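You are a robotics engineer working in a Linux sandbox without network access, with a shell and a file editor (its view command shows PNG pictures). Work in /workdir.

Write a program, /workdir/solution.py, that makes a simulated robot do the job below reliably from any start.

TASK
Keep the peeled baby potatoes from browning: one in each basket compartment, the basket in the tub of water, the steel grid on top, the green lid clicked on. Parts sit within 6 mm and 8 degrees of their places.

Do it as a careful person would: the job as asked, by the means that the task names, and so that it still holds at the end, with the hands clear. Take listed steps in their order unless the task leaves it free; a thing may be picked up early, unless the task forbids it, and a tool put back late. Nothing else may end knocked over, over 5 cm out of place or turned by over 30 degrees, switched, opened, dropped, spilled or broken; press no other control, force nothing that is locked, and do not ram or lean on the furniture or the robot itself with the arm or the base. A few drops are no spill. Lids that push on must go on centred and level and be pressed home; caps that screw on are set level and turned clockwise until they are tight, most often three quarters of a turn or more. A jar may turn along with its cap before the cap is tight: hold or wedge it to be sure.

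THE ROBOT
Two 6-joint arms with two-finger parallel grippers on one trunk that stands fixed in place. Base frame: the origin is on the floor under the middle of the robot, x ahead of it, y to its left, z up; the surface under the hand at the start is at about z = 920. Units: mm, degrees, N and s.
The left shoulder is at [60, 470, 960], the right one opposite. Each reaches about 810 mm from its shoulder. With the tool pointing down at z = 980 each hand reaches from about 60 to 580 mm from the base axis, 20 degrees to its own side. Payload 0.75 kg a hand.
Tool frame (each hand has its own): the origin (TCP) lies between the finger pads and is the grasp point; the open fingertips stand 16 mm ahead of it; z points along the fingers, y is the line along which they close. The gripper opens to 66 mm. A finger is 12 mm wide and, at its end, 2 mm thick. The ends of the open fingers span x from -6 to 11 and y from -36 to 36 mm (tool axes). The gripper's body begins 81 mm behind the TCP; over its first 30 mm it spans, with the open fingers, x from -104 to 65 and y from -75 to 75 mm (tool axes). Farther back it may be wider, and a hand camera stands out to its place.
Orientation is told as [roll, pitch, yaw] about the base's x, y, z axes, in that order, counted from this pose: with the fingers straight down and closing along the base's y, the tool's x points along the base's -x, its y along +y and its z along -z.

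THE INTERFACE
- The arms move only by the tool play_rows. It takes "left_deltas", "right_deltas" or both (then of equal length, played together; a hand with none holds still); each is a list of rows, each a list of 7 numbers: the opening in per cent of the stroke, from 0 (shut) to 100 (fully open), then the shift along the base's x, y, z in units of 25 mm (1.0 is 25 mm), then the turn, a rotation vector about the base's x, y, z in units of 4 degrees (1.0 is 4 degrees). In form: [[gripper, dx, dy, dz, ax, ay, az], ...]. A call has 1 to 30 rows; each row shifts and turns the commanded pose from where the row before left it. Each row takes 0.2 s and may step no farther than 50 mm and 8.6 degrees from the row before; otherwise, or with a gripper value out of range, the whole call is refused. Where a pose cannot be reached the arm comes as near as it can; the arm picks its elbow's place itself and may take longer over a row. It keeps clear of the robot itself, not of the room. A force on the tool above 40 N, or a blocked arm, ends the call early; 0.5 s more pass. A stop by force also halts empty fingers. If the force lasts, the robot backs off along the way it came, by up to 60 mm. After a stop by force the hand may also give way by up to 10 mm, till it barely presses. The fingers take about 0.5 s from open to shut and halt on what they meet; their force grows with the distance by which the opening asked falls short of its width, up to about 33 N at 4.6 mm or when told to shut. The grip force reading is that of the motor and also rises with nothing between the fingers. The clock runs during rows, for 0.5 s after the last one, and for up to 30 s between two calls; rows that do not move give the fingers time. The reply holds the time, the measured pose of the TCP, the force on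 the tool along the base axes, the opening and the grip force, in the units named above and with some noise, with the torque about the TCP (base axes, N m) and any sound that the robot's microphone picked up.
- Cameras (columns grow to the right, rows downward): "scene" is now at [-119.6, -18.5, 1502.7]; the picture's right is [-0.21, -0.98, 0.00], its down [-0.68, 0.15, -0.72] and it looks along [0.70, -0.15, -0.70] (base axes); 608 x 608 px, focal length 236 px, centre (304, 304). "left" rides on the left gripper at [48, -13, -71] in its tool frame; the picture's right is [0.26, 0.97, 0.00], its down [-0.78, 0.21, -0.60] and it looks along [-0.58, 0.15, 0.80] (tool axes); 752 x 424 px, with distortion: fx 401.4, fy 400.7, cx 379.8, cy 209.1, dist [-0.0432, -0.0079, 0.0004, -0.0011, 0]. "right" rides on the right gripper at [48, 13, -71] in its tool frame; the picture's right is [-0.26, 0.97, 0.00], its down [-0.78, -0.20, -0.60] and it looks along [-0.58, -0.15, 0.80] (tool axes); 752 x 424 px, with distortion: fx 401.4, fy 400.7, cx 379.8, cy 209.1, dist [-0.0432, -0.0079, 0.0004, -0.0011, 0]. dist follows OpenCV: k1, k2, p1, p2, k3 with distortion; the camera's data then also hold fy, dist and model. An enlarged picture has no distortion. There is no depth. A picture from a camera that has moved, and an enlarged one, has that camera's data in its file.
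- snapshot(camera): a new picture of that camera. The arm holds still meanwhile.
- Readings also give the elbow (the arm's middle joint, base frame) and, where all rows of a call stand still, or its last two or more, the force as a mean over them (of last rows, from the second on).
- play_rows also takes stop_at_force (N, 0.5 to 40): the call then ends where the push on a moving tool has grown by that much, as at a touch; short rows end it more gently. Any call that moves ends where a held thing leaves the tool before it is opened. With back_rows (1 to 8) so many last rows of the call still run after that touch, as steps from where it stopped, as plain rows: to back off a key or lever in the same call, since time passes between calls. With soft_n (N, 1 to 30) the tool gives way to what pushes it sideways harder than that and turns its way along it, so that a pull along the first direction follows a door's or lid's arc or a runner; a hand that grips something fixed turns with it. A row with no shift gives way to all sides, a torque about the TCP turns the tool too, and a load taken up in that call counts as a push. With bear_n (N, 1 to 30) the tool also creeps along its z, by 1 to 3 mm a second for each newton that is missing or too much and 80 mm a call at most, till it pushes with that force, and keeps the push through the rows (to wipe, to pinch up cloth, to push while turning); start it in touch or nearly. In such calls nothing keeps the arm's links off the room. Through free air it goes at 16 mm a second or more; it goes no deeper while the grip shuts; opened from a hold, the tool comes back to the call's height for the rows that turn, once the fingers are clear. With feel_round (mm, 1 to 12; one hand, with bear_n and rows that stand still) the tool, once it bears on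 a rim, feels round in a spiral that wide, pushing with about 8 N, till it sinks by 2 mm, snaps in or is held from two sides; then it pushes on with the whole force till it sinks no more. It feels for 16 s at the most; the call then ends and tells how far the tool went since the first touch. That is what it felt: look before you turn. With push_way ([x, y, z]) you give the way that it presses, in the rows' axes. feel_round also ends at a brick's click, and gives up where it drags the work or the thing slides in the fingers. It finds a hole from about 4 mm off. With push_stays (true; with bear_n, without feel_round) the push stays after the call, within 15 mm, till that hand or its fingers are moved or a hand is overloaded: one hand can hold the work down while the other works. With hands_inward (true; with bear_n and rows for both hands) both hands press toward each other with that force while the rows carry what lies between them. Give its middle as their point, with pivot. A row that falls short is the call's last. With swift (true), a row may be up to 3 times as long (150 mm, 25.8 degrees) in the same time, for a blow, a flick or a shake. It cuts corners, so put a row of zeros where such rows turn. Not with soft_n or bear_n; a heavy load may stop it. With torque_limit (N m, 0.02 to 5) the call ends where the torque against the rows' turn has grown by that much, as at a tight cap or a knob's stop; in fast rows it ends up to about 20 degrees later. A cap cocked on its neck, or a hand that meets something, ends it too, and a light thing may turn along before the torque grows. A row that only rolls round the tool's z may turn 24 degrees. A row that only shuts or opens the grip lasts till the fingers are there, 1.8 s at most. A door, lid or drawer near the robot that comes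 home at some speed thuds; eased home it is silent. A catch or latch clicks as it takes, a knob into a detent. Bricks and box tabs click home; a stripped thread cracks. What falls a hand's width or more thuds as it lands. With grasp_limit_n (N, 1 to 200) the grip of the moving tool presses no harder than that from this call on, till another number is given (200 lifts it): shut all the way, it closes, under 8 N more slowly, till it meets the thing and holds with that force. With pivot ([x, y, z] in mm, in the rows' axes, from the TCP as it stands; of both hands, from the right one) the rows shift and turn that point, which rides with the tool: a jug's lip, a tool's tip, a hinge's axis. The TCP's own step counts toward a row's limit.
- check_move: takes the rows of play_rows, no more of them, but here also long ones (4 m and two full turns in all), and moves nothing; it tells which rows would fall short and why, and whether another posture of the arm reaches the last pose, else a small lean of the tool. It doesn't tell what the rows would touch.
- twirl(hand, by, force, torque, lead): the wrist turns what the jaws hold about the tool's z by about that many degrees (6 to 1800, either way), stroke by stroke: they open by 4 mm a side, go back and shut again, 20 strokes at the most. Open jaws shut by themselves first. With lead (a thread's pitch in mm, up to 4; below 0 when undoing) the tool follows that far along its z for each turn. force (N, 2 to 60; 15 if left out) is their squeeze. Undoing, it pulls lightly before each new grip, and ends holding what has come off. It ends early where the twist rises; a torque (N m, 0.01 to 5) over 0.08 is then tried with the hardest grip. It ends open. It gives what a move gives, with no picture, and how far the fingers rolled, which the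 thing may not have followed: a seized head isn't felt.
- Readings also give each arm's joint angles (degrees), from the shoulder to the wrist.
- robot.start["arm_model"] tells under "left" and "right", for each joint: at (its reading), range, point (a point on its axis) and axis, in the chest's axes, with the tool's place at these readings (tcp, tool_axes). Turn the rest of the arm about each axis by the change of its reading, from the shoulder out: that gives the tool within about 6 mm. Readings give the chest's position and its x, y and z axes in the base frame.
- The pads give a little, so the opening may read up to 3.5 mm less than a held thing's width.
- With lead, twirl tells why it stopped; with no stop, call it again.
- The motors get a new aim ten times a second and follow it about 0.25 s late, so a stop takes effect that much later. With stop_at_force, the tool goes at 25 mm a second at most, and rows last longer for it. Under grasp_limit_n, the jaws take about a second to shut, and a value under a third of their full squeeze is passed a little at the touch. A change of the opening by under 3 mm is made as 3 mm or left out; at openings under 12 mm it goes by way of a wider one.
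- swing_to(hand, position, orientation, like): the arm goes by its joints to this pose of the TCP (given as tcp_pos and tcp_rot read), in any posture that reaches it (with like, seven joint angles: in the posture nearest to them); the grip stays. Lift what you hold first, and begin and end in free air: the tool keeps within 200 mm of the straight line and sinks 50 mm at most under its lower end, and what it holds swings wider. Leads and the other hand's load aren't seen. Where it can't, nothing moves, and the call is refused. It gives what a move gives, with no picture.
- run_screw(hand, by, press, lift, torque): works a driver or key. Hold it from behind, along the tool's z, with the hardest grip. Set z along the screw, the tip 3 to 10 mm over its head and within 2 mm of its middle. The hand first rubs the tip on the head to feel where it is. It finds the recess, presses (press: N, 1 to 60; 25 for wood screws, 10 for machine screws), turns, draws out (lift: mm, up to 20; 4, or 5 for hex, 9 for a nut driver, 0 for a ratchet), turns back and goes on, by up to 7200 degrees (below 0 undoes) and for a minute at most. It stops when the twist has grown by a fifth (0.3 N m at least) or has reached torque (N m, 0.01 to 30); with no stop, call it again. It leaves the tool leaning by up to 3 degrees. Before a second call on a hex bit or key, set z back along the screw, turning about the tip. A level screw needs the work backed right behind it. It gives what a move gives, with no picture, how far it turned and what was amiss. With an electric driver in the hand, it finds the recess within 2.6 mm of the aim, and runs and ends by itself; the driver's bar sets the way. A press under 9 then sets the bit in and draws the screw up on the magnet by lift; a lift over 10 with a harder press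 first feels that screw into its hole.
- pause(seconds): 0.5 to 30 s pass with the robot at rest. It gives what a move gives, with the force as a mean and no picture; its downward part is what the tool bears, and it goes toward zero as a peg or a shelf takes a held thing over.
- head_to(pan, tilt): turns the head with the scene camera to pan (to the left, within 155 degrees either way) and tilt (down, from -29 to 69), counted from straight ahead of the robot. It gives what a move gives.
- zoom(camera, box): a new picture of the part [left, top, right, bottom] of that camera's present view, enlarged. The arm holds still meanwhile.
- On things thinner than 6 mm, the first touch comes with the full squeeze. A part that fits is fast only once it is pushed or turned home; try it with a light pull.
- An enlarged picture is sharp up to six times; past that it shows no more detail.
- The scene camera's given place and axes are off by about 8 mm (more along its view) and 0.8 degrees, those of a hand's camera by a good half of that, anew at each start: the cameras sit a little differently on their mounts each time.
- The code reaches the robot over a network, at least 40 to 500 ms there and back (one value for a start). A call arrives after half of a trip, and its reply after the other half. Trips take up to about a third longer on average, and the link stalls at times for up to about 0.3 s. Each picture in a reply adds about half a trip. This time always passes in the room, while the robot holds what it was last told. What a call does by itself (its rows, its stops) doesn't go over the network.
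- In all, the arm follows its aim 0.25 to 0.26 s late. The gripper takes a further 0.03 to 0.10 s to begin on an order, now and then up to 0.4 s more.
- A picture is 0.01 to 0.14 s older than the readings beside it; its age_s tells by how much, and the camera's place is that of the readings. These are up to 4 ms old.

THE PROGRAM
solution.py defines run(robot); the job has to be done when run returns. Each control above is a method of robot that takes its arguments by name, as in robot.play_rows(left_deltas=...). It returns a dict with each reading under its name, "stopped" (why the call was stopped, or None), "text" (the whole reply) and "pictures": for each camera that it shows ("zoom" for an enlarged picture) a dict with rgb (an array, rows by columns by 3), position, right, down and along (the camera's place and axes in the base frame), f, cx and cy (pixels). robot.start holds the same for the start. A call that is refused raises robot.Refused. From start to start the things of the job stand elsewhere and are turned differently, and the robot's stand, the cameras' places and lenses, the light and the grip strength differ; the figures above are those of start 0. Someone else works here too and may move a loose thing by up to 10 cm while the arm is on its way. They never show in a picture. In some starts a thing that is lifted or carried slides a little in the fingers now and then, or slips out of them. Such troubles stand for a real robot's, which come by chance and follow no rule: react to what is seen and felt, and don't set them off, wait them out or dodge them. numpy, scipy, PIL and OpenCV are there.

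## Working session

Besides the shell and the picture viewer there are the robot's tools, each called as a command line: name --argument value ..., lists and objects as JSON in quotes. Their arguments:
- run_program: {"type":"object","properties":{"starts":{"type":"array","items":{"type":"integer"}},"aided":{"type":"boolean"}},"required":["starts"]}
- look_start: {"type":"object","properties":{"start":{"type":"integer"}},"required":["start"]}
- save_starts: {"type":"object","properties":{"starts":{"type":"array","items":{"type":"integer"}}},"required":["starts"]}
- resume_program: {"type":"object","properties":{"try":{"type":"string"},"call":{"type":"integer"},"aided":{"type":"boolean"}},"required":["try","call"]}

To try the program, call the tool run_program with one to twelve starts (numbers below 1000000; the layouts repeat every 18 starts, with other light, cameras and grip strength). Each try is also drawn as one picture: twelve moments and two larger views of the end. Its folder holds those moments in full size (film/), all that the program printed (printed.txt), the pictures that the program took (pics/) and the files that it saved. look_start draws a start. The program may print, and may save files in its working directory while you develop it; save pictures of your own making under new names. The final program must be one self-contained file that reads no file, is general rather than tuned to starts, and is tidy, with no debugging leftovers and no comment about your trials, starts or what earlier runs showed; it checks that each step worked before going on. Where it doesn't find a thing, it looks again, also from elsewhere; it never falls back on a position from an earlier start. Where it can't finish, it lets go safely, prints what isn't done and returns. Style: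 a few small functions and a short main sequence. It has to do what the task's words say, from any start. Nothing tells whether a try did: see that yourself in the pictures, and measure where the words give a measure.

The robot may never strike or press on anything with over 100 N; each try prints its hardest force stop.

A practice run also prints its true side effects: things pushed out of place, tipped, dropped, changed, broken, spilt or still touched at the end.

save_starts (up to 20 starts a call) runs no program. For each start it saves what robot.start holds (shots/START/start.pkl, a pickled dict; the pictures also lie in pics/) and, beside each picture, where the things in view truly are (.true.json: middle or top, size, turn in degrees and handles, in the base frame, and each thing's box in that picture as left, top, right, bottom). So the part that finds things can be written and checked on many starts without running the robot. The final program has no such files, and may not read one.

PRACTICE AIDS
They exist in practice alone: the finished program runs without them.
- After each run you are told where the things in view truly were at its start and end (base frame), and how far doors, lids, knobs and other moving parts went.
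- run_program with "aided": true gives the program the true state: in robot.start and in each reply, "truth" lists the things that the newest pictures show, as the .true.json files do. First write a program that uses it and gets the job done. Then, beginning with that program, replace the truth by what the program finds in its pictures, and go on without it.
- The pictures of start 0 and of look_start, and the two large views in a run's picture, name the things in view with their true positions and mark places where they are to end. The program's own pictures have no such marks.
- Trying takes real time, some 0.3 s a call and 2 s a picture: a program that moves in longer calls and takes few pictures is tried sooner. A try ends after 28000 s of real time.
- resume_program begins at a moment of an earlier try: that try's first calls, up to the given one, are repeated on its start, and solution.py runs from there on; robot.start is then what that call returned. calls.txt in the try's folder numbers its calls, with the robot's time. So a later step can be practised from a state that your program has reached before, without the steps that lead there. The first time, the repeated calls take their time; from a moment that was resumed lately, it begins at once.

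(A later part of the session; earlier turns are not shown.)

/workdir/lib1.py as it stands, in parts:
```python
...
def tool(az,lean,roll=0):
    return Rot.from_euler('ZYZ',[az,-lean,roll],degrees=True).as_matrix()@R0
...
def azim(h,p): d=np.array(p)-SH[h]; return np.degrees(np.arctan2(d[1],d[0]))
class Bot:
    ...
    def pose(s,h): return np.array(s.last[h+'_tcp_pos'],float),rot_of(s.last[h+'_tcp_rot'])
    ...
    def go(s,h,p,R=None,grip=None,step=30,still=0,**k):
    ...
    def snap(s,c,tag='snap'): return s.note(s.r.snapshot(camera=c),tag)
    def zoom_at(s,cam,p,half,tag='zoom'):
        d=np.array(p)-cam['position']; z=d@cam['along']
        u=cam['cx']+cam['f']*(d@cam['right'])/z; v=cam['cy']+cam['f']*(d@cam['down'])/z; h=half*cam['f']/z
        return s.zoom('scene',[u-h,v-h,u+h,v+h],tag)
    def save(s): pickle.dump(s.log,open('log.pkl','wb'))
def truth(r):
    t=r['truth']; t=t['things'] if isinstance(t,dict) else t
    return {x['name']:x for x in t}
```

run_program --starts '[0]' --aided true

```text
start 0: the program ran to its end; ended at 75 s after 76 calls; force stops 0; side effects: none; picture: runs/004_start0/film.png
truly, at the start (base frame, mm): soaking basket middle [471.0, 162.0, 963.0], turned -87.0 degrees; baby potato middle [316.0, 170.0, 945.0], turned -4.0 degrees; baby potato middle [337.0, 79.0, 945.0], turned -173.0 degrees; baby potato middle [321.0, 20.0, 945.0], turned -178.0 degrees; baby potato middle [277.0, -45.0, 940.0], turned -156.0 degrees; steel sinker grid middle [464.0, -13.0, 934.0], turned -99.0 degrees; soaking tub lid middle [442.0, -502.0, 938.0], turned 83.0 degrees; glass soaking tub middle [395.0, -190.0, 970.0], turned -90.0 degrees; narrow prep board middle [319.0, 58.0, 924.0], turned -88.0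 degrees; measuring jug middle [630.0, -50.0, 992.0], turned -90.0 degrees
truly, at the end (base frame, mm): soaking basket middle [471.0, 162.0, 963.0], turned -87.0 degrees; baby potato middle [316.0, 170.0, 945.0], turned -4.0 degrees; baby potato middle [337.0, 79.0, 945.0], turned -173.0 degrees; baby potato middle [321.0, 20.0, 945.0], turned -178.0 degrees; baby potato middle [277.0, -45.0, 940.0], turned -156.0 degrees; steel sinker grid middle [464.0, -13.0, 934.0], turned -99.0 degrees; soaking tub lid middle [442.0, -502.0, 938.0], turned 83.0 degrees; narrow prep board middle [319.0, 58.0, 924.0], turned -88.0 degrees; sponge middle [620.0, 170.0, 936.0]; measuring jug middle [630.0, -50.0, 992.0], turned -90.0 degrees; glass soaking tub middle [395.0, -190.0, 970.0], turned -90.0 degrees; cloth drawer middle [459.0, -450.0, 781.0], slid to 0.0 (shut 0.0, open 350.0)
truly, parts that move: cloth drawer slides from 0 (shut) to 350 (open) mm: 0 at the start, 0 to 0 on the way, 0 at the end
120.] err [  2.9  -2.6 -12.3] [ 0.9  1.1 -0.1] F [5.2, -4.9, 2.5] w 65.9 None [43.2, 10.2, 0.0, 69.7, 0.1, 81.5, 0.1] 55.9
go l [ 400.  150. 1090.] err [  1.8  -1.7 -10.8] [ 0.9  1.1 -0.1] F [5.6, -5.0, 2.1] w 65.9 None [43.2, 9.1, 0.0, 76.7, 0.1, 75.6, 0.1] 56.7
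go l [ 400.  150. 1120.] err [-0.2  0.4 -9.6] [ 0.4  0.6 -0.1] F [-2.6, 1.1, -3.0] w 65.9 None [43.2, 8.9, 0.0, 71.2, 0.1, 80.7, 0.1] 57.5
go l [ 400.  150. 1150.] err [-0.4  0.8 -5. ] [ 0.1  0.3 -0.1] F [-3.7, 3.8, -4.8] w 65.9 None [43.2, 10.2, 0.0, 62.6, 0.1, 87.4, 0.1] 58.4
go l [ 400.  150. 1120.] err [  2.5  -2.  -11.5] [ 0.9  1.1 -0.1] F [5.5, -5.5, 2.8] w 65.9 None [43.2, 10.0, 0.0, 69.8, 0.0, 81.6, 0.1] 59.2
go l [ 400.  150. 1090.] err [  1.6  -1.5 -11.4] [ 0.9  1.1 -0.1] F [5.2, -5.9, 1.7] w 65.9 None [43.2, 9.0, 0.0, 77.0, 0.0, 75.4, 0.1] 60.0
go l [ 400.  150. 1120.] err [-0.4  0.4 -9.3] [ 0.4  0.6 -0.1] F [-1.4, 2.5, -2.8] w 65.9 None [43.2, 8.9, 0.0, 71.1, 0.0, 80.8, 0.1] 60.8
go l [ 400.  150. 1150.] err [-0.6  0.9 -5.5] [ 0.1  0.3 -0.1] F [-4.6, 4.9, -4.3] w 65.9 None [43.2, 10.2, 0.0, 62.8, 0.0, 87.4, 0.1] 61.6
go l [ 400.  150. 1120.] err [  2.7  -2.3 -10.9] [ 0.8  1.  -0.1] F [5.5, -5.4, 3.9] w 65.9 None [43.2, 10.1, 0.0, 69.7, 0.0, 81.6, 0.1] 64.2
go l [ 400.  150. 1090.] err [  1.4  -1.1 -10.6] [ 0.9  1.1 -0.1] F [4.7, -4.7, 1.4] w 65.9 None [43.2, 9.0, 0.0, 76.8, 0.0, 75.6, 0.1] 65.0
go l [ 400.  150. 1120.] err [-0.5  0.6 -8.6] [ 0.5  0.6 -0.1] F [-3.7, 2.4, -2.6] w 65.9 None [43.2, 8.9, 0.0, 71.0, 0.0, 81.0, 0.1] 67.7
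go l [ 400.  150. 1120.] err [ 0.3  1.1 -7.3] [ 0.5  0.3 -0. ] F [-4.1, 2.9, -3.0] w 52.9 None [43.2, 8.9, 0.0, 70.8, -0.2, 81.0, 0.1] 68.7
go l [ 400.  150. 1120.] err [-0.2  0.5 -7. ] [ 0.3  0.5 -0.1] F [-1.5, 1.1, -1.5] w 39.9 None [43.2, 8.9, 0.0, 70.7, 0.1, 81.1, 0.1] 69.7
go l [ 400.  150. 1120.] err [-0.6  0.6 -6.3] [ 0.4  0.6 -0.1] F [-4.1, 3.5, -4.0] w 33.0 None [43.2, 8.9, 0.0, 70.6, 0.1, 81.3, 0.1] 70.7
go l [ 400.  150. 1120.] err [-0.5  0.6 -5.6] [ 0.4  0.6 -0.1] F [-3.3, 3.4, -3.6] w 26.0 None [43.2, 8.9, 0.0, 70.4, 0.1, 81.4, 0.1] 71.7
go l [ 400.  150. 1120.] err [-0.5  0.6 -5.1] [ 0.4  0.6 -0.1] F [-2.6, 3.8, -4.4] w 13.0 None [43.2, 8.9, 0.0, 70.3, 0.1, 81.5, 0.1] 72.5
go l [ 400.  150. 1120.] err [-0.6  0.6 -4.9] [ 0.4  0.6 -0.1] F [-2.2, 2.3, -2.6] w 0.0 None [43.2, 8.9, 0.0, 70.3, 0.1, 81.5, 0.1] 73.5
go l [ 400.  150. 1120.] err [-0.6  0.5 -4.8] [ 0.4  0.6 -0.1] F [-3.1, 2.2, -1.8] w 65.5 None [43.2, 8.9, 0.0, 70.3, 0.1, 81.5, 0.1] 74.7
```

```bash
cd /workdir; head -56 runs/004_start0/printed.txt | sed 's/w 65.9 None//' | cut -c1-170
```

```text
go r [ 250. -420. 1160.] err [1.7 0.3 2.8] [ 0.3 -0.  -0.1] F [2.8, 1.0, 2.1]  [14.4, -26.8, 0.0, 95.7, 0.3, 111.0, 14.6] 2.3
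go l [ 400.  150. 1120.] err [-1.5  4.  -5.1] [0.5 0.7 0.2] F [-3.1, 3.0, -3.2]  [43.0, 8.4, 0.0, 71.0, 0.0, 81.5, 0.2] 5.3
go l [ 400.  150. 1120.] err [-1.1  3.6 -4.8] [0.4 0.6 0.2] F [-3.2, 3.2, -2.6]  [43.0, 8.5, 0.0, 70.8, 0.0, 81.5, 0.2] 6.1
go l [ 400.  150. 1120.] err [-0.9  3.3 -4.6] [0.4 0.6 0.2] F [-3.6, 3.3, -2.4]  [43.0, 8.5, 0.0, 70.7, 0.0, 81.5, 0.2] 7.9
[-0.5  2.9 -4.2]
go l [ 401.  150. 1120.] err [-1.1  2.4 -4.5] [0.3 0.5 0.2] F [-4.6, 3.5, -3.0]  [43.0, 8.7, 0.0, 70.5, 0.0, 81.4, 0.2] 12.5
go l [ 402.  150. 1120.] err [-1.9  2.2 -4.6] [0.3 0.5 0.1] F [-3.8, 3.3, -2.9]  [43.0, 8.7, 0.0, 70.4, 0.0, 81.4, 0.1] 13.3
go l [ 403.  150. 1120.] err [-1.9  1.2 -4.6] [ 0.3  0.4 -0. ] F [-3.8, 3.2, -3.2]  [43.0, 9.0, 0.0, 70.1, 0.0, 81.4, 0.0] 14.1
go l [ 404.  150. 1120.] err [-1.8  0.8 -4.1] [ 0.3  0.3 -0.1] F [-4.6, 4.4, -4.0]  [43.0, 9.1, 0.0, 69.8, 0.1, 81.4, -0.1] 14.9
go l [ 406.  150. 1120.] err [-1.6  1.1 -4.9] [ 0.3  0.3 -0.1] F [-3.9, 4.3, -4.2]  [42.7, 9.4, 0.0, 69.6, 0.1, 81.4, -0.4] 15.8
go l [ 408.  150. 1120.] err [-1.6  0.3 -4.9] [ 0.2  0.2 -0.1] F [-4.6, 4.4, -3.8]  [42.6, 9.8, 0.0, 69.1, 0.2, 81.5, -0.6] 16.6
go l [ 410.  150. 1120.] err [-1.6  0.5 -5.1] [ 0.2  0.2 -0.1] F [-4.6, 3.3, -3.7]  [42.4, 10.1, 0.0, 68.8, 0.3, 81.5, -0.7] 17.4
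go l [ 409.  150. 1120.] err [-0.5  0.5 -5. ] [ 0.2  0.2 -0.1] F [-3.3, 2.8, -4.0]  [42.4, 10.1, 0.0, 68.7, 0.3, 81.6, -0.7] 18.2
go l [ 408.  150. 1120.] err [ 0.5  0.4 -4.9] [ 0.2  0.2 -0.1] F [-1.4, 0.9, -1.5]  [42.4, 10.1, 0.0, 68.7, 0.3, 81.6, -0.7] 19.0
go l [ 407.  150. 1120.] err [ 1.5  0.4 -4.9] [ 0.2  0.2 -0.1] F [-0.6, 0.0, 0.5]  [42.4, 10.1, 0.0, 68.7, 0.3, 81.6, -0.7] 19.8
go l [ 406.  150. 1120.] err [ 1.8  0.2 -4.9] [ 0.1  0.3 -0.1] F [1.3, 0.0, 0.5]  [42.5, 10.1, 0.0, 68.7, 0.3, 81.6, -0.7] 20.6
go l [ 404.  150. 1120.] err [ 3.   0.1 -6.5] [ 0.3  0.5 -0.1] F [3.2, -3.6, 3.1]  [42.6, 10.1, 0.0, 69.0, 0.3, 81.6, -0.6] 21.4
go l [ 402.  150. 1120.] err [ 2.8 -1.3 -8.4] [ 0.5  0.7 -0.1] F [4.5, -4.6, 2.8]  [42.9, 10.1, 0.0, 69.3, 0.2, 81.6, -0.3] 22.2
go l [ 400.  150. 1120.] err [  3.7  -0.7 -11. ] [ 0.8  1.  -0.1] F [6.8, -5.4, 3.2]  [43.0, 10.1, 0.0, 69.8, 0.2, 81.5, -0.2] 23.0
go l [ 398.  150. 1120.] err [  3.3  -1.3 -11.6] [ 0.8  1.  -0.1] F [6.3, -5.0, 3.3]  [43.2, 9.7, 0.0, 70.2, 0.1, 81.3, 0.1] 23.9
go l [ 400.  150. 1120.] err [  1.2  -1.  -10.8] [ 0.8  0.9 -0.1] F [1.6, -2.0, -0.3]  [43.2, 9.6, 0.0, 70.3, 0.1, 81.3, 0.1] 24.7
go l [ 400.  151. 1120.] err [  1.2  -2.  -10.7] [ 0.8  0.9 -0.1] F [2.5, -2.6, 0.3]  [43.2, 9.6, 0.0, 70.3, 0.1, 81.3, 0.1] 25.5
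go l [ 400.  152. 1120.] err [  1.2  -2.9 -10.6] [ 0.7  0.9 -0. ] F [5.0, -4.8, 2.8]  [43.2, 9.6, 0.0, 70.3, 0.1, 81.3, 0.1] 26.3
go l [ 400.  153. 1120.] err [  1.3  -2.6 -11.1] [ 0.8  1.  -0. ] F [5.1, -4.8, 2.9]  [43.1, 9.5, 0.0, 70.6, 0.1, 81.3, 0.0] 27.1
go l [ 400.  154. 1120.] err [  1.3  -3.4 -11.1] [ 0.8  1.  -0. ] F [5.3, -5.9, 3.2]  [43.1, 9.4, 0.0, 70.6, 0.1, 81.3, 0.0] 27.9
go l [ 400.  156. 1120.] err [  1.5  -2.8 -11.5] [ 0.9  0.9 -0.1] F [4.4, -4.3, 2.9]  [42.8, 9.1, 0.0, 71.1, 0.1, 81.2, -0.3] 28.7
go l [ 400.  158. 1120.] err [  1.7  -3.2 -10.8] [ 0.8  0.9 -0.1] F [5.2, -4.4, 3.2]  [42.6, 8.8, 0.0, 71.4, 0.2, 81.1, -0.6] 29.6
go l [ 400.  160. 1120.] err [  2.2  -3.4 -10.5] [ 0.8  0.9 -0.1] F [5.5, -5.3, 3.6]  [42.4, 8.7, 0.0, 71.5, 0.3, 81.1, -0.8] 30.4
go l [ 400.  159. 1120.] err [  2.1  -2.3 -10.5] [ 0.8  0.9 -0.1] F [4.2, -4.2, 1.9]  [42.4, 8.6, 0.0, 71.6, 0.3, 81.1, -0.8] 31.2
go l [ 400.  158. 1120.] err [  2.   -1.2 -10.5] [ 0.8  0.9 -0.1] F [2.5, -3.1, 2.0]  [42.4, 8.6, 0.0, 71.6, 0.3, 81.0, -0.8] 32.0
go l [ 400.  157. 1120.] err [  2.   -0.2 -10.4] [ 0.8  0.9 -0.1] F [2.2, -1.9, 0.4]  [42.4, 8.6, 0.0, 71.6, 0.3, 81.0, -0.8] 32.8
go l [ 400.  156. 1120.] err [  1.9   0.8 -10.2] [ 0.8  0.9 -0.1] F [0.1, -0.2, 0.0]  [42.4, 8.6, 0.0, 71.6, 0.3, 81.0, -0.8] 33.8
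go l [ 400.  154. 1120.] err [  0.3   1.1 -10.2] [ 0.7  0.9 -0.1] F [-2.9, 1.5, -2.8]  [42.7, 8.6, 0.0, 71.6, 0.3, 81.0, -0.5] 34.6
go l [ 400.  152. 1120.] err [ 0.9  2.1 -7.5] [ 0.4  0.6 -0.1] F [-3.4, 2.3, -2.9]  [42.7, 8.6, 0.0, 71.2, 0.2, 81.0, -0.4] 35.4
go l [ 400.  150. 1120.] err [ 0.3  1.8 -5.4] [ 0.2  0.4 -0.1] F [-4.1, 3.7, -3.8]  [43.0, 8.6, 0.0, 70.8, 0.2, 81.0, -0.1] 36.3
go l [ 400.  148. 1120.] err [ 0.4  1.9 -4.2] [ 0.1  0.3 -0.1] F [-3.0, 5.4, -4.3]  [43.2, 8.9, 0.0, 70.2, 0.1, 81.2, 0.1] 37.1
go l [ 400.  150. 1120.] err [ 0.5 -0.1 -4.1] [ 0.1  0.3 -0.1] F [0.6, -0.4, 0.5]  [43.2, 8.9, 0.0, 70.2, 0.1, 81.2, 0.1] 37.9
go l [ 400.  150. 1121.] err [ 0.5 -0.1 -5.1] [ 0.1  0.3 -0.1] F [-0.8, 0.6, -1.7]  [43.2, 8.9, 0.0, 70.2, 0.1, 81.2, 0.1] 38.8
go l [ 400.  150. 1122.] err [ 0.2  0.2 -6.2] [ 0.2  0.4 -0.1] F [-2.4, 1.8, -2.5]  [43.2, 8.9, 0.0, 70.2, 0.1, 81.4, 0.1] 39.6
go l [ 400.  150. 1123.] err [-0.5  0.5 -7. ] [ 0.3  0.4 -0.1] F [-3.4, 3.4, -3.9]  [43.2, 8.9, 0.0, 70.1, 0.1, 81.6, 0.1] 40.4
go l [ 400.  150. 1124.] err [-0.5  0.4 -6.7] [ 0.3  0.4 -0.1] F [-3.4, 3.6, -3.6]  [43.2, 8.9, 0.0, 69.8, 0.1, 81.8, 0.1] 41.2
go l [ 400.  150. 1126.] err [-0.7  0.6 -5.1] [ 0.2  0.4 -0.1] F [-4.2, 3.6, -4.0]  [43.2, 8.9, 0.0, 69.1, 0.1, 82.3, 0.1] 42.0
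go l [ 400.  150. 1128.] err [-0.9  0.8 -4.8] [ 0.1  0.3 -0.1] F [-3.6, 4.0, -3.7]  [43.2, 8.9, 0.0, 68.7, 0.1, 82.7, 0.1] 42.8
go l [ 400.  150. 1130.] err [-0.9  1.1 -4.5] [ 0.1  0.3 -0.1] F [-4.6, 4.2, -4.3]  [43.2, 9.0, 0.0, 68.2, 0.1, 83.2, 0.1] 43.6
go l [ 400.  150. 1129.] err [-0.8  1.  -3.4] [ 0.1  0.3 -0.1] F [-3.4, 3.1, -2.3]  [43.2, 9.0, 0.0, 68.1, 0.1, 83.2, 0.1] 44.4
go l [ 400.  150. 1128.] err [-0.8  1.  -2.4] [ 0.1  0.3 -0.1] F [-1.2, 0.8, -0.8]  [43.2, 9.0, 0.0, 68.1, 0.1, 83.2, 0.1] 45.2
go l [ 400.  150. 1127.] err [-0.6  0.9 -1.4] [ 0.1  0.2 -0.1] F [-1.9, 1.4, 0.0]  [43.2, 9.0, 0.0, 68.1, 0.1, 83.1, 0.1] 46.1
go l [ 400.  150. 1126.] err [-0.1  0.2 -0.2] [-0.1  0.1 -0.1] F [1.5, -0.2, 2.3]  [43.2, 9.0, 0.0, 68.1, 0.1, 82.9, 0.1] 46.9
go l [ 400.  150. 1124.] err [ 0.1  0.2 -1.9] [ 0.1  0.2 -0.1] F [1.2, -1.8, 2.9]  [43.2, 9.1, 0.0, 68.7, 0.1, 82.4, 0.1] 47.7
go l [ 400.  150. 1122.] err [ 0.4 -0.3 -1.7] [ 0.1  0.2 -0.1] F [1.4, -1.2, 2.7]  [43.2, 9.1, 0.0, 69.1, 0.1, 82.1, 0.1] 48.5
go l [ 400.  150. 1120.] err [ 0.5 -0.6 -2.9] [ 0.1  0.2 -0.1] F [1.7, -2.0, 2.7]  [43.2, 9.1, 0.0, 69.7, 0.1, 81.5, 0.1] 49.3
go l [ 400.  150. 1118.] err [ 0.5 -0.2 -4.7] [ 0.3  0.4 -0.1] F [2.2, -3.2, 2.2]  [43.2, 9.1, 0.0, 70.4, 0.1, 81.1, 0.1] 50.1
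go l [ 400.  150. 1120.] err [ 0.5 -0.1 -7.1] [ 0.3  0.5 -0.1] F [-2.1, 2.3, -2.4]  [43.2, 9.1, 0.0, 70.4, 0.1, 81.1, 0.1] 51.0
go l [ 400.  150. 1150.] err [-0.3  0.3 -5.6] [ 0.1  0.3 -0.1] F [-5.2, 4.9, -4.4]  [43.2, 10.3, 0.0, 62.7, 0.1, 87.3, 0.1] 51.9
go l [ 400.  150. 1120.] err [  2.3  -1.9 -11.9] [ 0.9  1.1 -0.1] F [5.9, -5.0, 2.9]  [43.2, 10.0, 0.0, 69.9, 0.1, 81.5, 0.1] 52.7
go l [ 400.  150. 1090.] err [  1.4  -1.4 -11.2] [ 0.9  1.1 -0.1] F [5.2, -4.8, 1.9]  [43.2, 9.0, 0.0, 76.9, 0.1, 75.5, 0.1] 53.5
```

```bash
cd /workdir; cat lib1.py > solution.py; cat >> solution.py <<'EOF'
def run(robot):
    b=Bot(robot); T=truth(robot.start); cam=robot.start['pictures']['scene']
    b.go('right',[280,-470,1160],tool(0,0)); b.go('left',[280,470,1160],tool(0,0))
    for n in ['soaking basket','steel sinker grid','glass soaking tub','soaking tub lid']:
        b.zoom_at(cam,T[n]['centre'],120,n)
    B=np.array(T['soaking basket']['centre']); G=np.array(T['steel sinker grid']['centre']); U=np.array(T['glass soaking tub']['centre']); L=np.array(T['soaking tub lid']['centre'])
    def look(h,P,dist,daz,lean,roll,off=(0,0,0),tag=''):
        R=tool(azim(h,P)+daz,lean,roll); along=R@np.array([-0.58,0.15 if h=='left' else -0.15,0.8]); c=R@np.array([48,-13 if h=='left' else 13,-71])
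        p=P-along*dist-c+off
        b.go(h,p,R); b.snap(h,tag); return p,R
    h='left'
    look(h,B,220,0,0,0,tag='B'); look(h,B,220,25,5,0,tag='B'); look(h,B,260,-25,0,0,tag='B')
    look(h,B,220,0,10,45,tag='B');look(h,B,220,0,10,90,tag='B');look(h,B,220,0,15,130,tag='B')
    p,R=look(h,B,200,-20,25,180,tag='B')
    for d in ([0,0,30],[0,0,-30],[30,0,0],[-30,0,0],[0,30,0],[0,-30,0]):
        b.go(h,p+d); b.go(h,p); b.snap(h,'B')
    look(h,B,200,-20,45,180,tag='B'); b.zoom_at(cam,b.pose(h)[0]+[-30,30,50],170)
    look(h,B,150,-20,45,180,tag='B'); look(h,B,260,-20,55,180,tag='B')
    look(h,G,260,-20,45,180,tag='G');look(h,G,200,-20,45,180,tag='G');look(h,G,140,-20,40,180,tag='G'); b.zoom_at(cam,b.pose(h)[0]+[-30,30,50],170)
    look(h,G,260,-20,45,180,tag='G')
    b.go(h,[300,250,1150],tool(-70,50,180)); b.zoom_at(cam,b.pose(h)[0]+[-30,70,70],150)
    b.go(h,[300,400,1150],tool(-40,30,180))
    for g in (75,50,25,0,100): b.go(h,[300,400,1150],grip=g); b.snap(h,'f')
    h='right'
    look(h,L,260,0,0,0,tag='L');look(h,L,200,0,0,0,tag='L');look(h,L,260,0,10,-90,tag='L');look(h,L,260,20,25,180,tag='L');look(h,L,200,20,35,180,tag='L')
    b.go(h,b.pose(h)[0]+[0,0,100])
    look(h,U+[0,0,40],220,20,35,180,tag='U')
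    look(h,G,280,20,50,180,tag='G');look(h,G,220,20,50,180,tag='G')
    b.save()
EOF
```

```text
(no output)
```

run_program --starts '[0,7,11]' --aided true

```text
start 0: the program crashed; ended at 44 s after 56 calls; force stops 0; side effects: none; picture: runs/005_start0/film.png
truly, at the start (base frame, mm): soaking basket middle [471.0, 162.0, 963.0], turned -87.0 degrees; baby potato middle [316.0, 170.0, 945.0], turned -4.0 degrees; baby potato middle [337.0, 79.0, 945.0], turned -173.0 degrees; baby potato middle [321.0, 20.0, 945.0], turned -178.0 degrees; baby potato middle [277.0, -45.0, 940.0], turned -156.0 degrees; steel sinker grid middle [464.0, -13.0, 934.0], turned -99.0 degrees; soaking tub lid middle [442.0, -502.0, 938.0], turned 83.0 degrees; glass soaking tub middle [395.0, -190.0, 970.0], turned -90.0 degrees; narrow prep board middle [319.0, 58.0, 924.0], turned -88.0 degrees; measuring jug middle [630.0, -50.0, 992.0], turned -90.0 degrees
truly, at the end (base frame, mm): soaking basket middle [471.0, 162.0, 963.0], turned -87.0 degrees; baby potato middle [316.0, 170.0, 945.0], turned -4.0 degrees; baby potato middle [337.0, 79.0, 945.0], turned -173.0 degrees; baby potato middle [321.0, 20.0, 945.0], turned -178.0 degrees; baby potato middle [277.0, -45.0, 940.0], turned -156.0 degrees; steel sinker grid middle [464.0, -13.0, 934.0], turned -99.0 degrees; soaking tub lid middle [442.0, -502.0, 938.0], turned 83.0 degrees; narrow prep board middle [319.0, 58.0, 924.0], turned -88.0 degrees; glass soaking tub middle [395.0, -190.0, 970.0], turned -90.0 degrees; sponge middle [620.0, 170.0, 936.0]; cloth drawer middle [459.0, -450.0, 781.0], slid to 0.0 (shut 0.0, open 350.0)
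truly, parts that move: cloth drawer slides from 0 (shut) to 350 (open) mm: 0 at the start, 0 to 0 on the way, 0 at the end
-0.6 -5.4] [ 1.   1.3 -0.4] F [-6.2, 4.6, -2.9] w 65.9 None [35.5, 26.9, 0.0, 53.6, 9.1, 77.9, 158.2] 29.4
go l [ 498.4  151.2 1072.4] err [  3.3  -0.8 -15.3] [1.9 2.2 0.2] F [8.1, -4.4, 2.8] w 65.9 None [32.4, 24.4, 0.0, 59.3, 9.9, 76.3, 155.3] 30.3
go l [ 477.1  183.7 1074. ] err [  0.2  -2.1 -12.6] [ 1.9  2.3 -0.2] F [5.6, -2.2, 1.6] w 65.9 None [26.8, 6.0, 0.0, 92.2, 28.2, 47.5, 137.3] 31.7
go l [ 475.1  173.1 1025.2] err [-0.4  2.   0.2] [ 1.1  0.8 -0. ] F [0.8, 0.0, 2.3] w 65.9 None [27.9, 6.9, 0.0, 98.7, 32.0, 39.1, 132.3] 33.0
go l [ 463.6  220.8 1125.8] err [  1.4  -0.9 -15.6] [1.5 2.3 0.1] F [1.9, -0.8, -3.1] w 65.9 None [19.9, -3.3, 0.0, 99.2, 42.0, 46.5, 124.4] 34.6
go l [ 480.2   18.6 1103.6] err [-0.8  0.5 -9.2] [1.5 1.2 0.3] F [-6.6, 4.5, -2.9] w 65.9 None [40.7, 28.8, 0.0, 52.4, 22.8, 61.6, 146.9] 36.8
go l [ 474.9    6.8 1045. ] err [ 0.5  1.3 -5.9] [ 1.6  0.9 -0.2] F [2.3, -0.5, 2.9] w 65.9 None [42.0, 29.1, 0.0, 62.5, 24.7, 51.6, 142.8] 38.0
go l [471.2  -9.4 986.7] err [-1.7  2.5 -6.6] [ 1.5  1.1 -0.1] F [-3.3, 2.6, 0.5] w 65.9 None [44.3, 34.2, 0.0, 63.0, 21.3, 49.6, 145.1] 39.4
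go l [ 480.2   18.6 1103.6] err [  2.3  -2.3 -26.7] [ 2.6  2.4 -0. ] F [0.3, -1.1, -2.1] w 65.9 None [40.8, 30.8, 0.0, 51.8, 22.7, 61.9, 146.8] 41.3
go l [ 300.  250. 1150.] err [ 3.2 -2.8 -4.3] [1.2 0.8 0.1] F [3.3, -2.1, 2.9] w 65.9 None [23.0, -28.3, 0.0, 113.5, 38.1, 63.1, 125.3] 44.0
Traceback (most recent call last):
  File "solution.py", line 62, in run
    b.go(h,[300,250,1150],tool(-70,50,180)); b.zoom_at(cam,b.pose(h)[0]+[-30,70,70],150)
                                             ~~~~~~~~~^^^^^^^^^^^^^^^^^^^^^^^^^^^^^^^^^^
  File "solution.py", line 37, in zoom_at
    return s.zoom('scene',[u-h,v-h,u+h,v+h],tag)
           ~~~~~~^^^^^^^^^^^^^^^^^^^^^^^^^^^^^^^
  File "solution.py", line 32, in zoom
    def zoom(s,c,box,tag='zoom'): return s.note(s.r.zoom(camera=c,box=[float(b) for b in box]),tag)
                                                ~~~~~~~~^^^^^^^^^^^^^^^^^^^^^^^^^^^^^^^^^^^^^^
Refused: -5.999546918885088 is not a number from 0 to 608

start 7: the program ran to its end; ended at 98 s after 84 calls; force stops 0; side effects: none; picture: runs/005_start7/film.png
truly, at the start (base frame, mm): soaking basket middle [494.0, 264.0, 963.0], turned -92.0 degrees; baby potato middle [372.0, 292.0, 945.0], turned -6.0 degrees; baby potato middle [349.0, 205.0, 945.0], turned 4.0 degrees; baby potato middle [384.0, 118.0, 945.0], turned -91.0 degrees; baby potato middle [347.0, 36.0, 945.0], turned -68.0 degrees; steel sinker grid middle [500.0, 89.0, 934.0], turned -90.0 degrees; soaking tub lid middle [472.0, -310.0, 938.0], turned 66.0 degrees; narrow prep board middle [372.0, 180.0, 924.0], turned -90.0 degrees; glass soaking tub middle [445.0, -90.0, 970.0], turned -90.0 degrees
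truly, at the end (base frame, mm): soaking basket middle [494.0, 264.0, 963.0], turned -92.0 degrees; baby potato middle [372.0, 292.0, 945.0], turned -6.0 degrees; baby potato middle [349.0, 205.0, 945.0], turned 4.0 degrees; baby potato middle [384.0, 118.0, 945.0], turned -91.0 degrees; baby potato middle [347.0, 36.0, 945.0], turned -68.0 degrees; steel sinker grid middle [553.0, 120.0, 934.0], turned -90.0 degrees; soaking tub lid middle [472.0, -310.0, 938.0], turned 66.0 degrees; glass soaking tub middle [445.0, -90.0, 970.0], turned -90.0 degrees; measuring jug middle [680.0, 50.0, 992.0], turned -90.0 degrees; narrow prep board middle [372.0, 180.0, 924.0], turned -90.0 degrees; sponge middle [670.0, 270.0, 936.0]
truly, parts that move: cloth drawer slides from 0 (shut) to 350 (open) mm: 0 at the start, 0 to 0 on the way, 0 at the end
66.1 None [34.5, 23.3, 0.0, 79.8, 23.2, 43.5, 142.1] 57.1
go l [ 511.   122.8 1103.6] err [  1.4  -2.4 -18.5] [2.4 2.  0.5] F [0.9, -0.4, -2.7] w 66.1 None [31.0, 18.7, 0.0, 69.6, 23.8, 56.2, 143.7] 60.2
go l [ 300.  250. 1150.] err [-0.6 -0.9  2.3] [1.4 0.3 0.8] F [2.4, -1.6, 2.6] w 66.1 None [23.6, -29.4, 0.0, 112.9, 36.8, 63.3, 127.3] 63.3
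go l [ 300.  400. 1150.] err [-3.9  0.2 -0.2] [0.6 0.9 0.3] F [-0.5, 0.0, -1.8] w 66.1 None [2.8, -35.4, 0.0, 108.8, 17.1, 83.1, 144.5] 65.8
go l [ 300.  400. 1150.] err [-3.8  1.6  0.5] [1.2 0.9 0.5] F [-0.2, 0.0, -0.6] w 50.1 None [2.9, -35.4, 0.0, 108.6, 16.5, 83.3, 144.7] 67.1
go l [ 300.  400. 1150.] err [-3.8  1.6  0.7] [1.2 0.9 0.4] F [0.1, -1.1, -0.7] w 33.0 None [2.9, -35.4, 0.0, 108.6, 16.5, 83.3, 144.7] 69.0
go l [ 300.  400. 1150.] err [-3.8  1.6  1. ] [1.2 0.9 0.4] F [-0.1, -0.4, -1.6] w 17.1 None [2.9, -35.4, 0.0, 108.5, 16.5, 83.3, 144.7] 70.8
go l [ 300.  400. 1150.] err [-4.   1.7  1. ] [1.2 0.8 0.4] F [1.0, 0.1, -0.7] w 0.0 None [2.9, -35.4, 0.0, 108.5, 16.5, 83.3, 144.7] 72.5
go l [ 300.  400. 1150.] err [-4.1  1.7  1.2] [1.2 0.7 0.4] F [0.1, -0.1, 0.6] w 66.1 None [2.9, -35.4, 0.0, 108.5, 16.5, 83.3, 144.7] 74.7
go r [ 366.8 -323.  1075. ] err [-3.8 -3.9  0.4] [ 0.4  1.1 -0.3] F [-3.4, -1.4, -1.5] w 66.1 None [24.7, -4.1, 0.0, 91.9, 0.9, 93.0, 3.8] 77.5
go r [ 402.5 -318.8 1027. ] err [-3.3 -1.3  7.4] [ 0.9  0.2 -0.1] F [0.6, 0.6, 1.3] w 66.1 None [23.3, 2.3, 0.0, 92.2, 0.9, 85.4, 2.1] 79.3
go r [ 436.5 -213.5 1077.4] err [-3.4 -2.2  1.2] [-0.7 -0.2  0.3] F [-4.4, -4.1, -3.5] w 66.1 None [35.7, 12.0, 0.0, 71.4, -3.0, 87.1, 104.0] 83.2
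go r [ 515.7 -306.3 1105.6] err [-0.7 -0.9 -6.2] [-1.9  1.8 -0.1] F [5.7, 0.8, 0.9] w 66.1 None [15.9, 11.1, 0.0, 71.1, 9.4, 77.4, 154.3] 86.9
go r [ 486.7 -319.7 1049.9] err [-1.4 -1.9 -1.5] [-1.8  1.5 -0.3] F [6.1, 0.7, 0.7] w 66.1 None [12.9, -0.8, 0.0, 99.3, 18.0, 53.2, 144.6] 88.9
go r [ 485.3 -321.6 1148.4] err [-2.3 -0.8 -3. ] [-1.6  1.2 -0.3] F [-2.9, -0.6, -3.1] w 66.1 None [12.8, -1.3, 0.0, 81.5, 15.5, 70.5, 150.3] 91.1
go r [ 465.2  -94.1 1141.7] err [-2.1 -3.7 -2.2] [-1.6  0.2 -0.5] F [-5.8, -5.5, -5.1] w 66.1 None [37.7, 20.2, 0.0, 53.3, 14.3, 76.1, 153.7] 93.6
go r [ 513.9   38.5 1120. ] err [-10.3 -25.9  -1.1] [-4.4  1.2 -2.1] F [-4.6, -3.7, -2.0] w 66.1 None [41.6, 46.0, 0.0, 17.6, 20.1, 75.3, 153.9] 96.0
go r [ 509.9   54.9 1062.5] err [ -8.1 -23.4 -18.9] [-5.4  2.2 -2. ] F [10.5, 10.0, 2.0] w 66.1 None [43.2, 41.7, 0.0, 40.2, 21.7, 59.0, 148.9] 97.8

start 11: the program crashed; ended at 48 s after 56 calls; force stops 0; side effects: none; picture: runs/005_start11/film.png
truly, at the start (base frame, mm): soaking basket middle [520.0, 127.0, 963.0], turned -92.0 degrees; baby potato middle [354.0, 164.0, 945.0], turned -156.0 degrees; baby potato middle [365.0, 77.0, 945.0], turned 42.0 degrees; baby potato middle [382.0, 2.0, 945.0], turned 78.0 degrees; baby potato middle [335.0, -85.0, 945.0], turned -28.0 degrees; steel sinker grid middle [505.0, -58.0, 934.0], turned -90.0 degrees; soaking tub lid middle [421.0, -482.0, 938.0], turned -3.0 degrees; glass soaking tub middle [445.0, -240.0, 970.0], turned -90.0 degrees; narrow prep board middle [358.0, 33.0, 924.0], turned -89.0 degrees
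truly, at the end (base frame, mm): soaking basket middle [518.0, 128.0, 963.0], turned -92.0 degrees; baby potato middle [354.0, 164.0, 945.0], turned -156.0 degrees; baby potato middle [365.0, 77.0, 945.0], turned 42.0 degrees; baby potato middle [382.0, 2.0, 945.0], turned 78.0 degrees; baby potato middle [335.0, -85.0, 945.0], turned -28.0 degrees; steel sinker grid middle [521.0, -34.0, 934.0], turned -90.0 degrees; soaking tub lid middle [421.0, -482.0, 938.0], turned -3.0 degrees; narrow prep board middle [358.0, 33.0, 924.0], turned -89.0 degrees; glass soaking tub middle [445.0, -240.0, 970.0], turned -90.0 degrees; cloth drawer middle [509.0, -500.0, 781.0], slid to 0.0 (shut 0.0, open 350.0)
truly, parts that move: cloth drawer slides from 0 (shut) to 350 (open) mm: 0 at the start, 0 to 0 on the way, 0 at the end
 66.1 None [37.6, 30.5, 0.0, 50.0, 10.1, 80.9, 108.6] 31.0
go l [ 547.4  116.3 1072.4] err [-55.9  13.6 -32.3] [ 11.9 -11.8 -48.3] F [8.3, -5.6, 1.0] w 66.1 None [34.4, 27.7, 0.0, 56.6, 10.7, 78.8, 105.6] 31.9
go l [ 526.1  148.7 1074. ] err [-58.3  11.6 -28.4] [ 20.4 -25.  -40. ] F [5.4, -3.2, 0.6] w 66.1 None [29.5, 8.6, 0.0, 90.7, 27.3, 48.9, 88.0] 33.4
go l [ 524.1  138.1 1025.2] err [-60.2  13.8 -16.4] [ 20.1 -26.3 -39.4] F [-0.2, 0.2, 2.4] w 66.1 None [30.8, 9.7, 0.0, 97.1, 30.9, 40.5, 83.7] 34.9
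go l [ 512.5  185.8 1125.8] err [-57.6  11.9 -29. ] [ 23.5 -30.2 -33.4] F [2.1, -2.2, -0.7] w 66.1 None [23.3, -1.5, 0.0, 98.5, 40.0, 47.2, 76.0] 36.6
go l [ 521.1  -26.3 1103.6] err [-61.5  12.9 -24.4] [ 13.5 -29.7 -39.6] F [-6.1, 5.5, -1.9] w 66.1 None [44.3, 33.7, 0.0, 46.0, 21.6, 65.3, 99.1] 39.1
go l [ 515.9  -38.2 1045. ] err [-58.8  12.2 -28.6] [ 13.9 -29.3 -39.7] F [3.7, -3.4, 1.0] w 66.1 None [45.6, 34.7, 0.0, 56.2, 22.9, 54.9, 95.9] 40.4
go l [512.2 -54.4 986.7] err [-60.8  15.6 -22.8] [ 12.3 -26.2 -42.4] F [-4.4, 5.8, -1.5] w 66.1 None [47.5, 39.9, 0.0, 55.2, 20.0, 54.2, 98.0] 41.9
go l [ 521.1  -26.3 1103.6] err [-58.7  10.5 -40.5] [ 14.4 -28.4 -40.2] F [6.8, -7.2, 1.9] w 66.1 None [44.3, 35.6, 0.0, 45.1, 21.3, 65.8, 99.1] 44.1
go l [ 300.  250. 1150.] err [-57.6  10.3 -15.5] [ 14.5 -33.3 -36.3] F [2.1, -1.9, 1.8] w 66.1 None [26.3, -38.0, 0.0, 120.4, 35.6, 67.1, 78.6] 47.4
Traceback (most recent call last):
  File "solution.py", line 62, in run
    b.go(h,[300,250,1150],tool(-70,50,180)); b.zoom_at(cam,b.pose(h)[0]+[-30,70,70],150)
                                             ~~~~~~~~~^^^^^^^^^^^^^^^^^^^^^^^^^^^^^^^^^^
  File "solution.py", line 37, in zoom_at
    return s.zoom('scene',[u-h,v-h,u+h,v+h],tag)
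           ~~~~~~^^^^^^^^^^^^^^^^^^^^^^^^^^^^^^^
  File "solution.py", line 32, in zoom
    def zoom(s,c,box,tag='zoom'): return s.note(s.r.zoom(camera=c,box=[float(b) for b in box]),tag)
                                                ~~~~~~~~^^^^^^^^^^^^^^^^^^^^^^^^^^^^^^^^^^^^^^
Refused: -173.5340938557864 is not a number from 0 to 608
```

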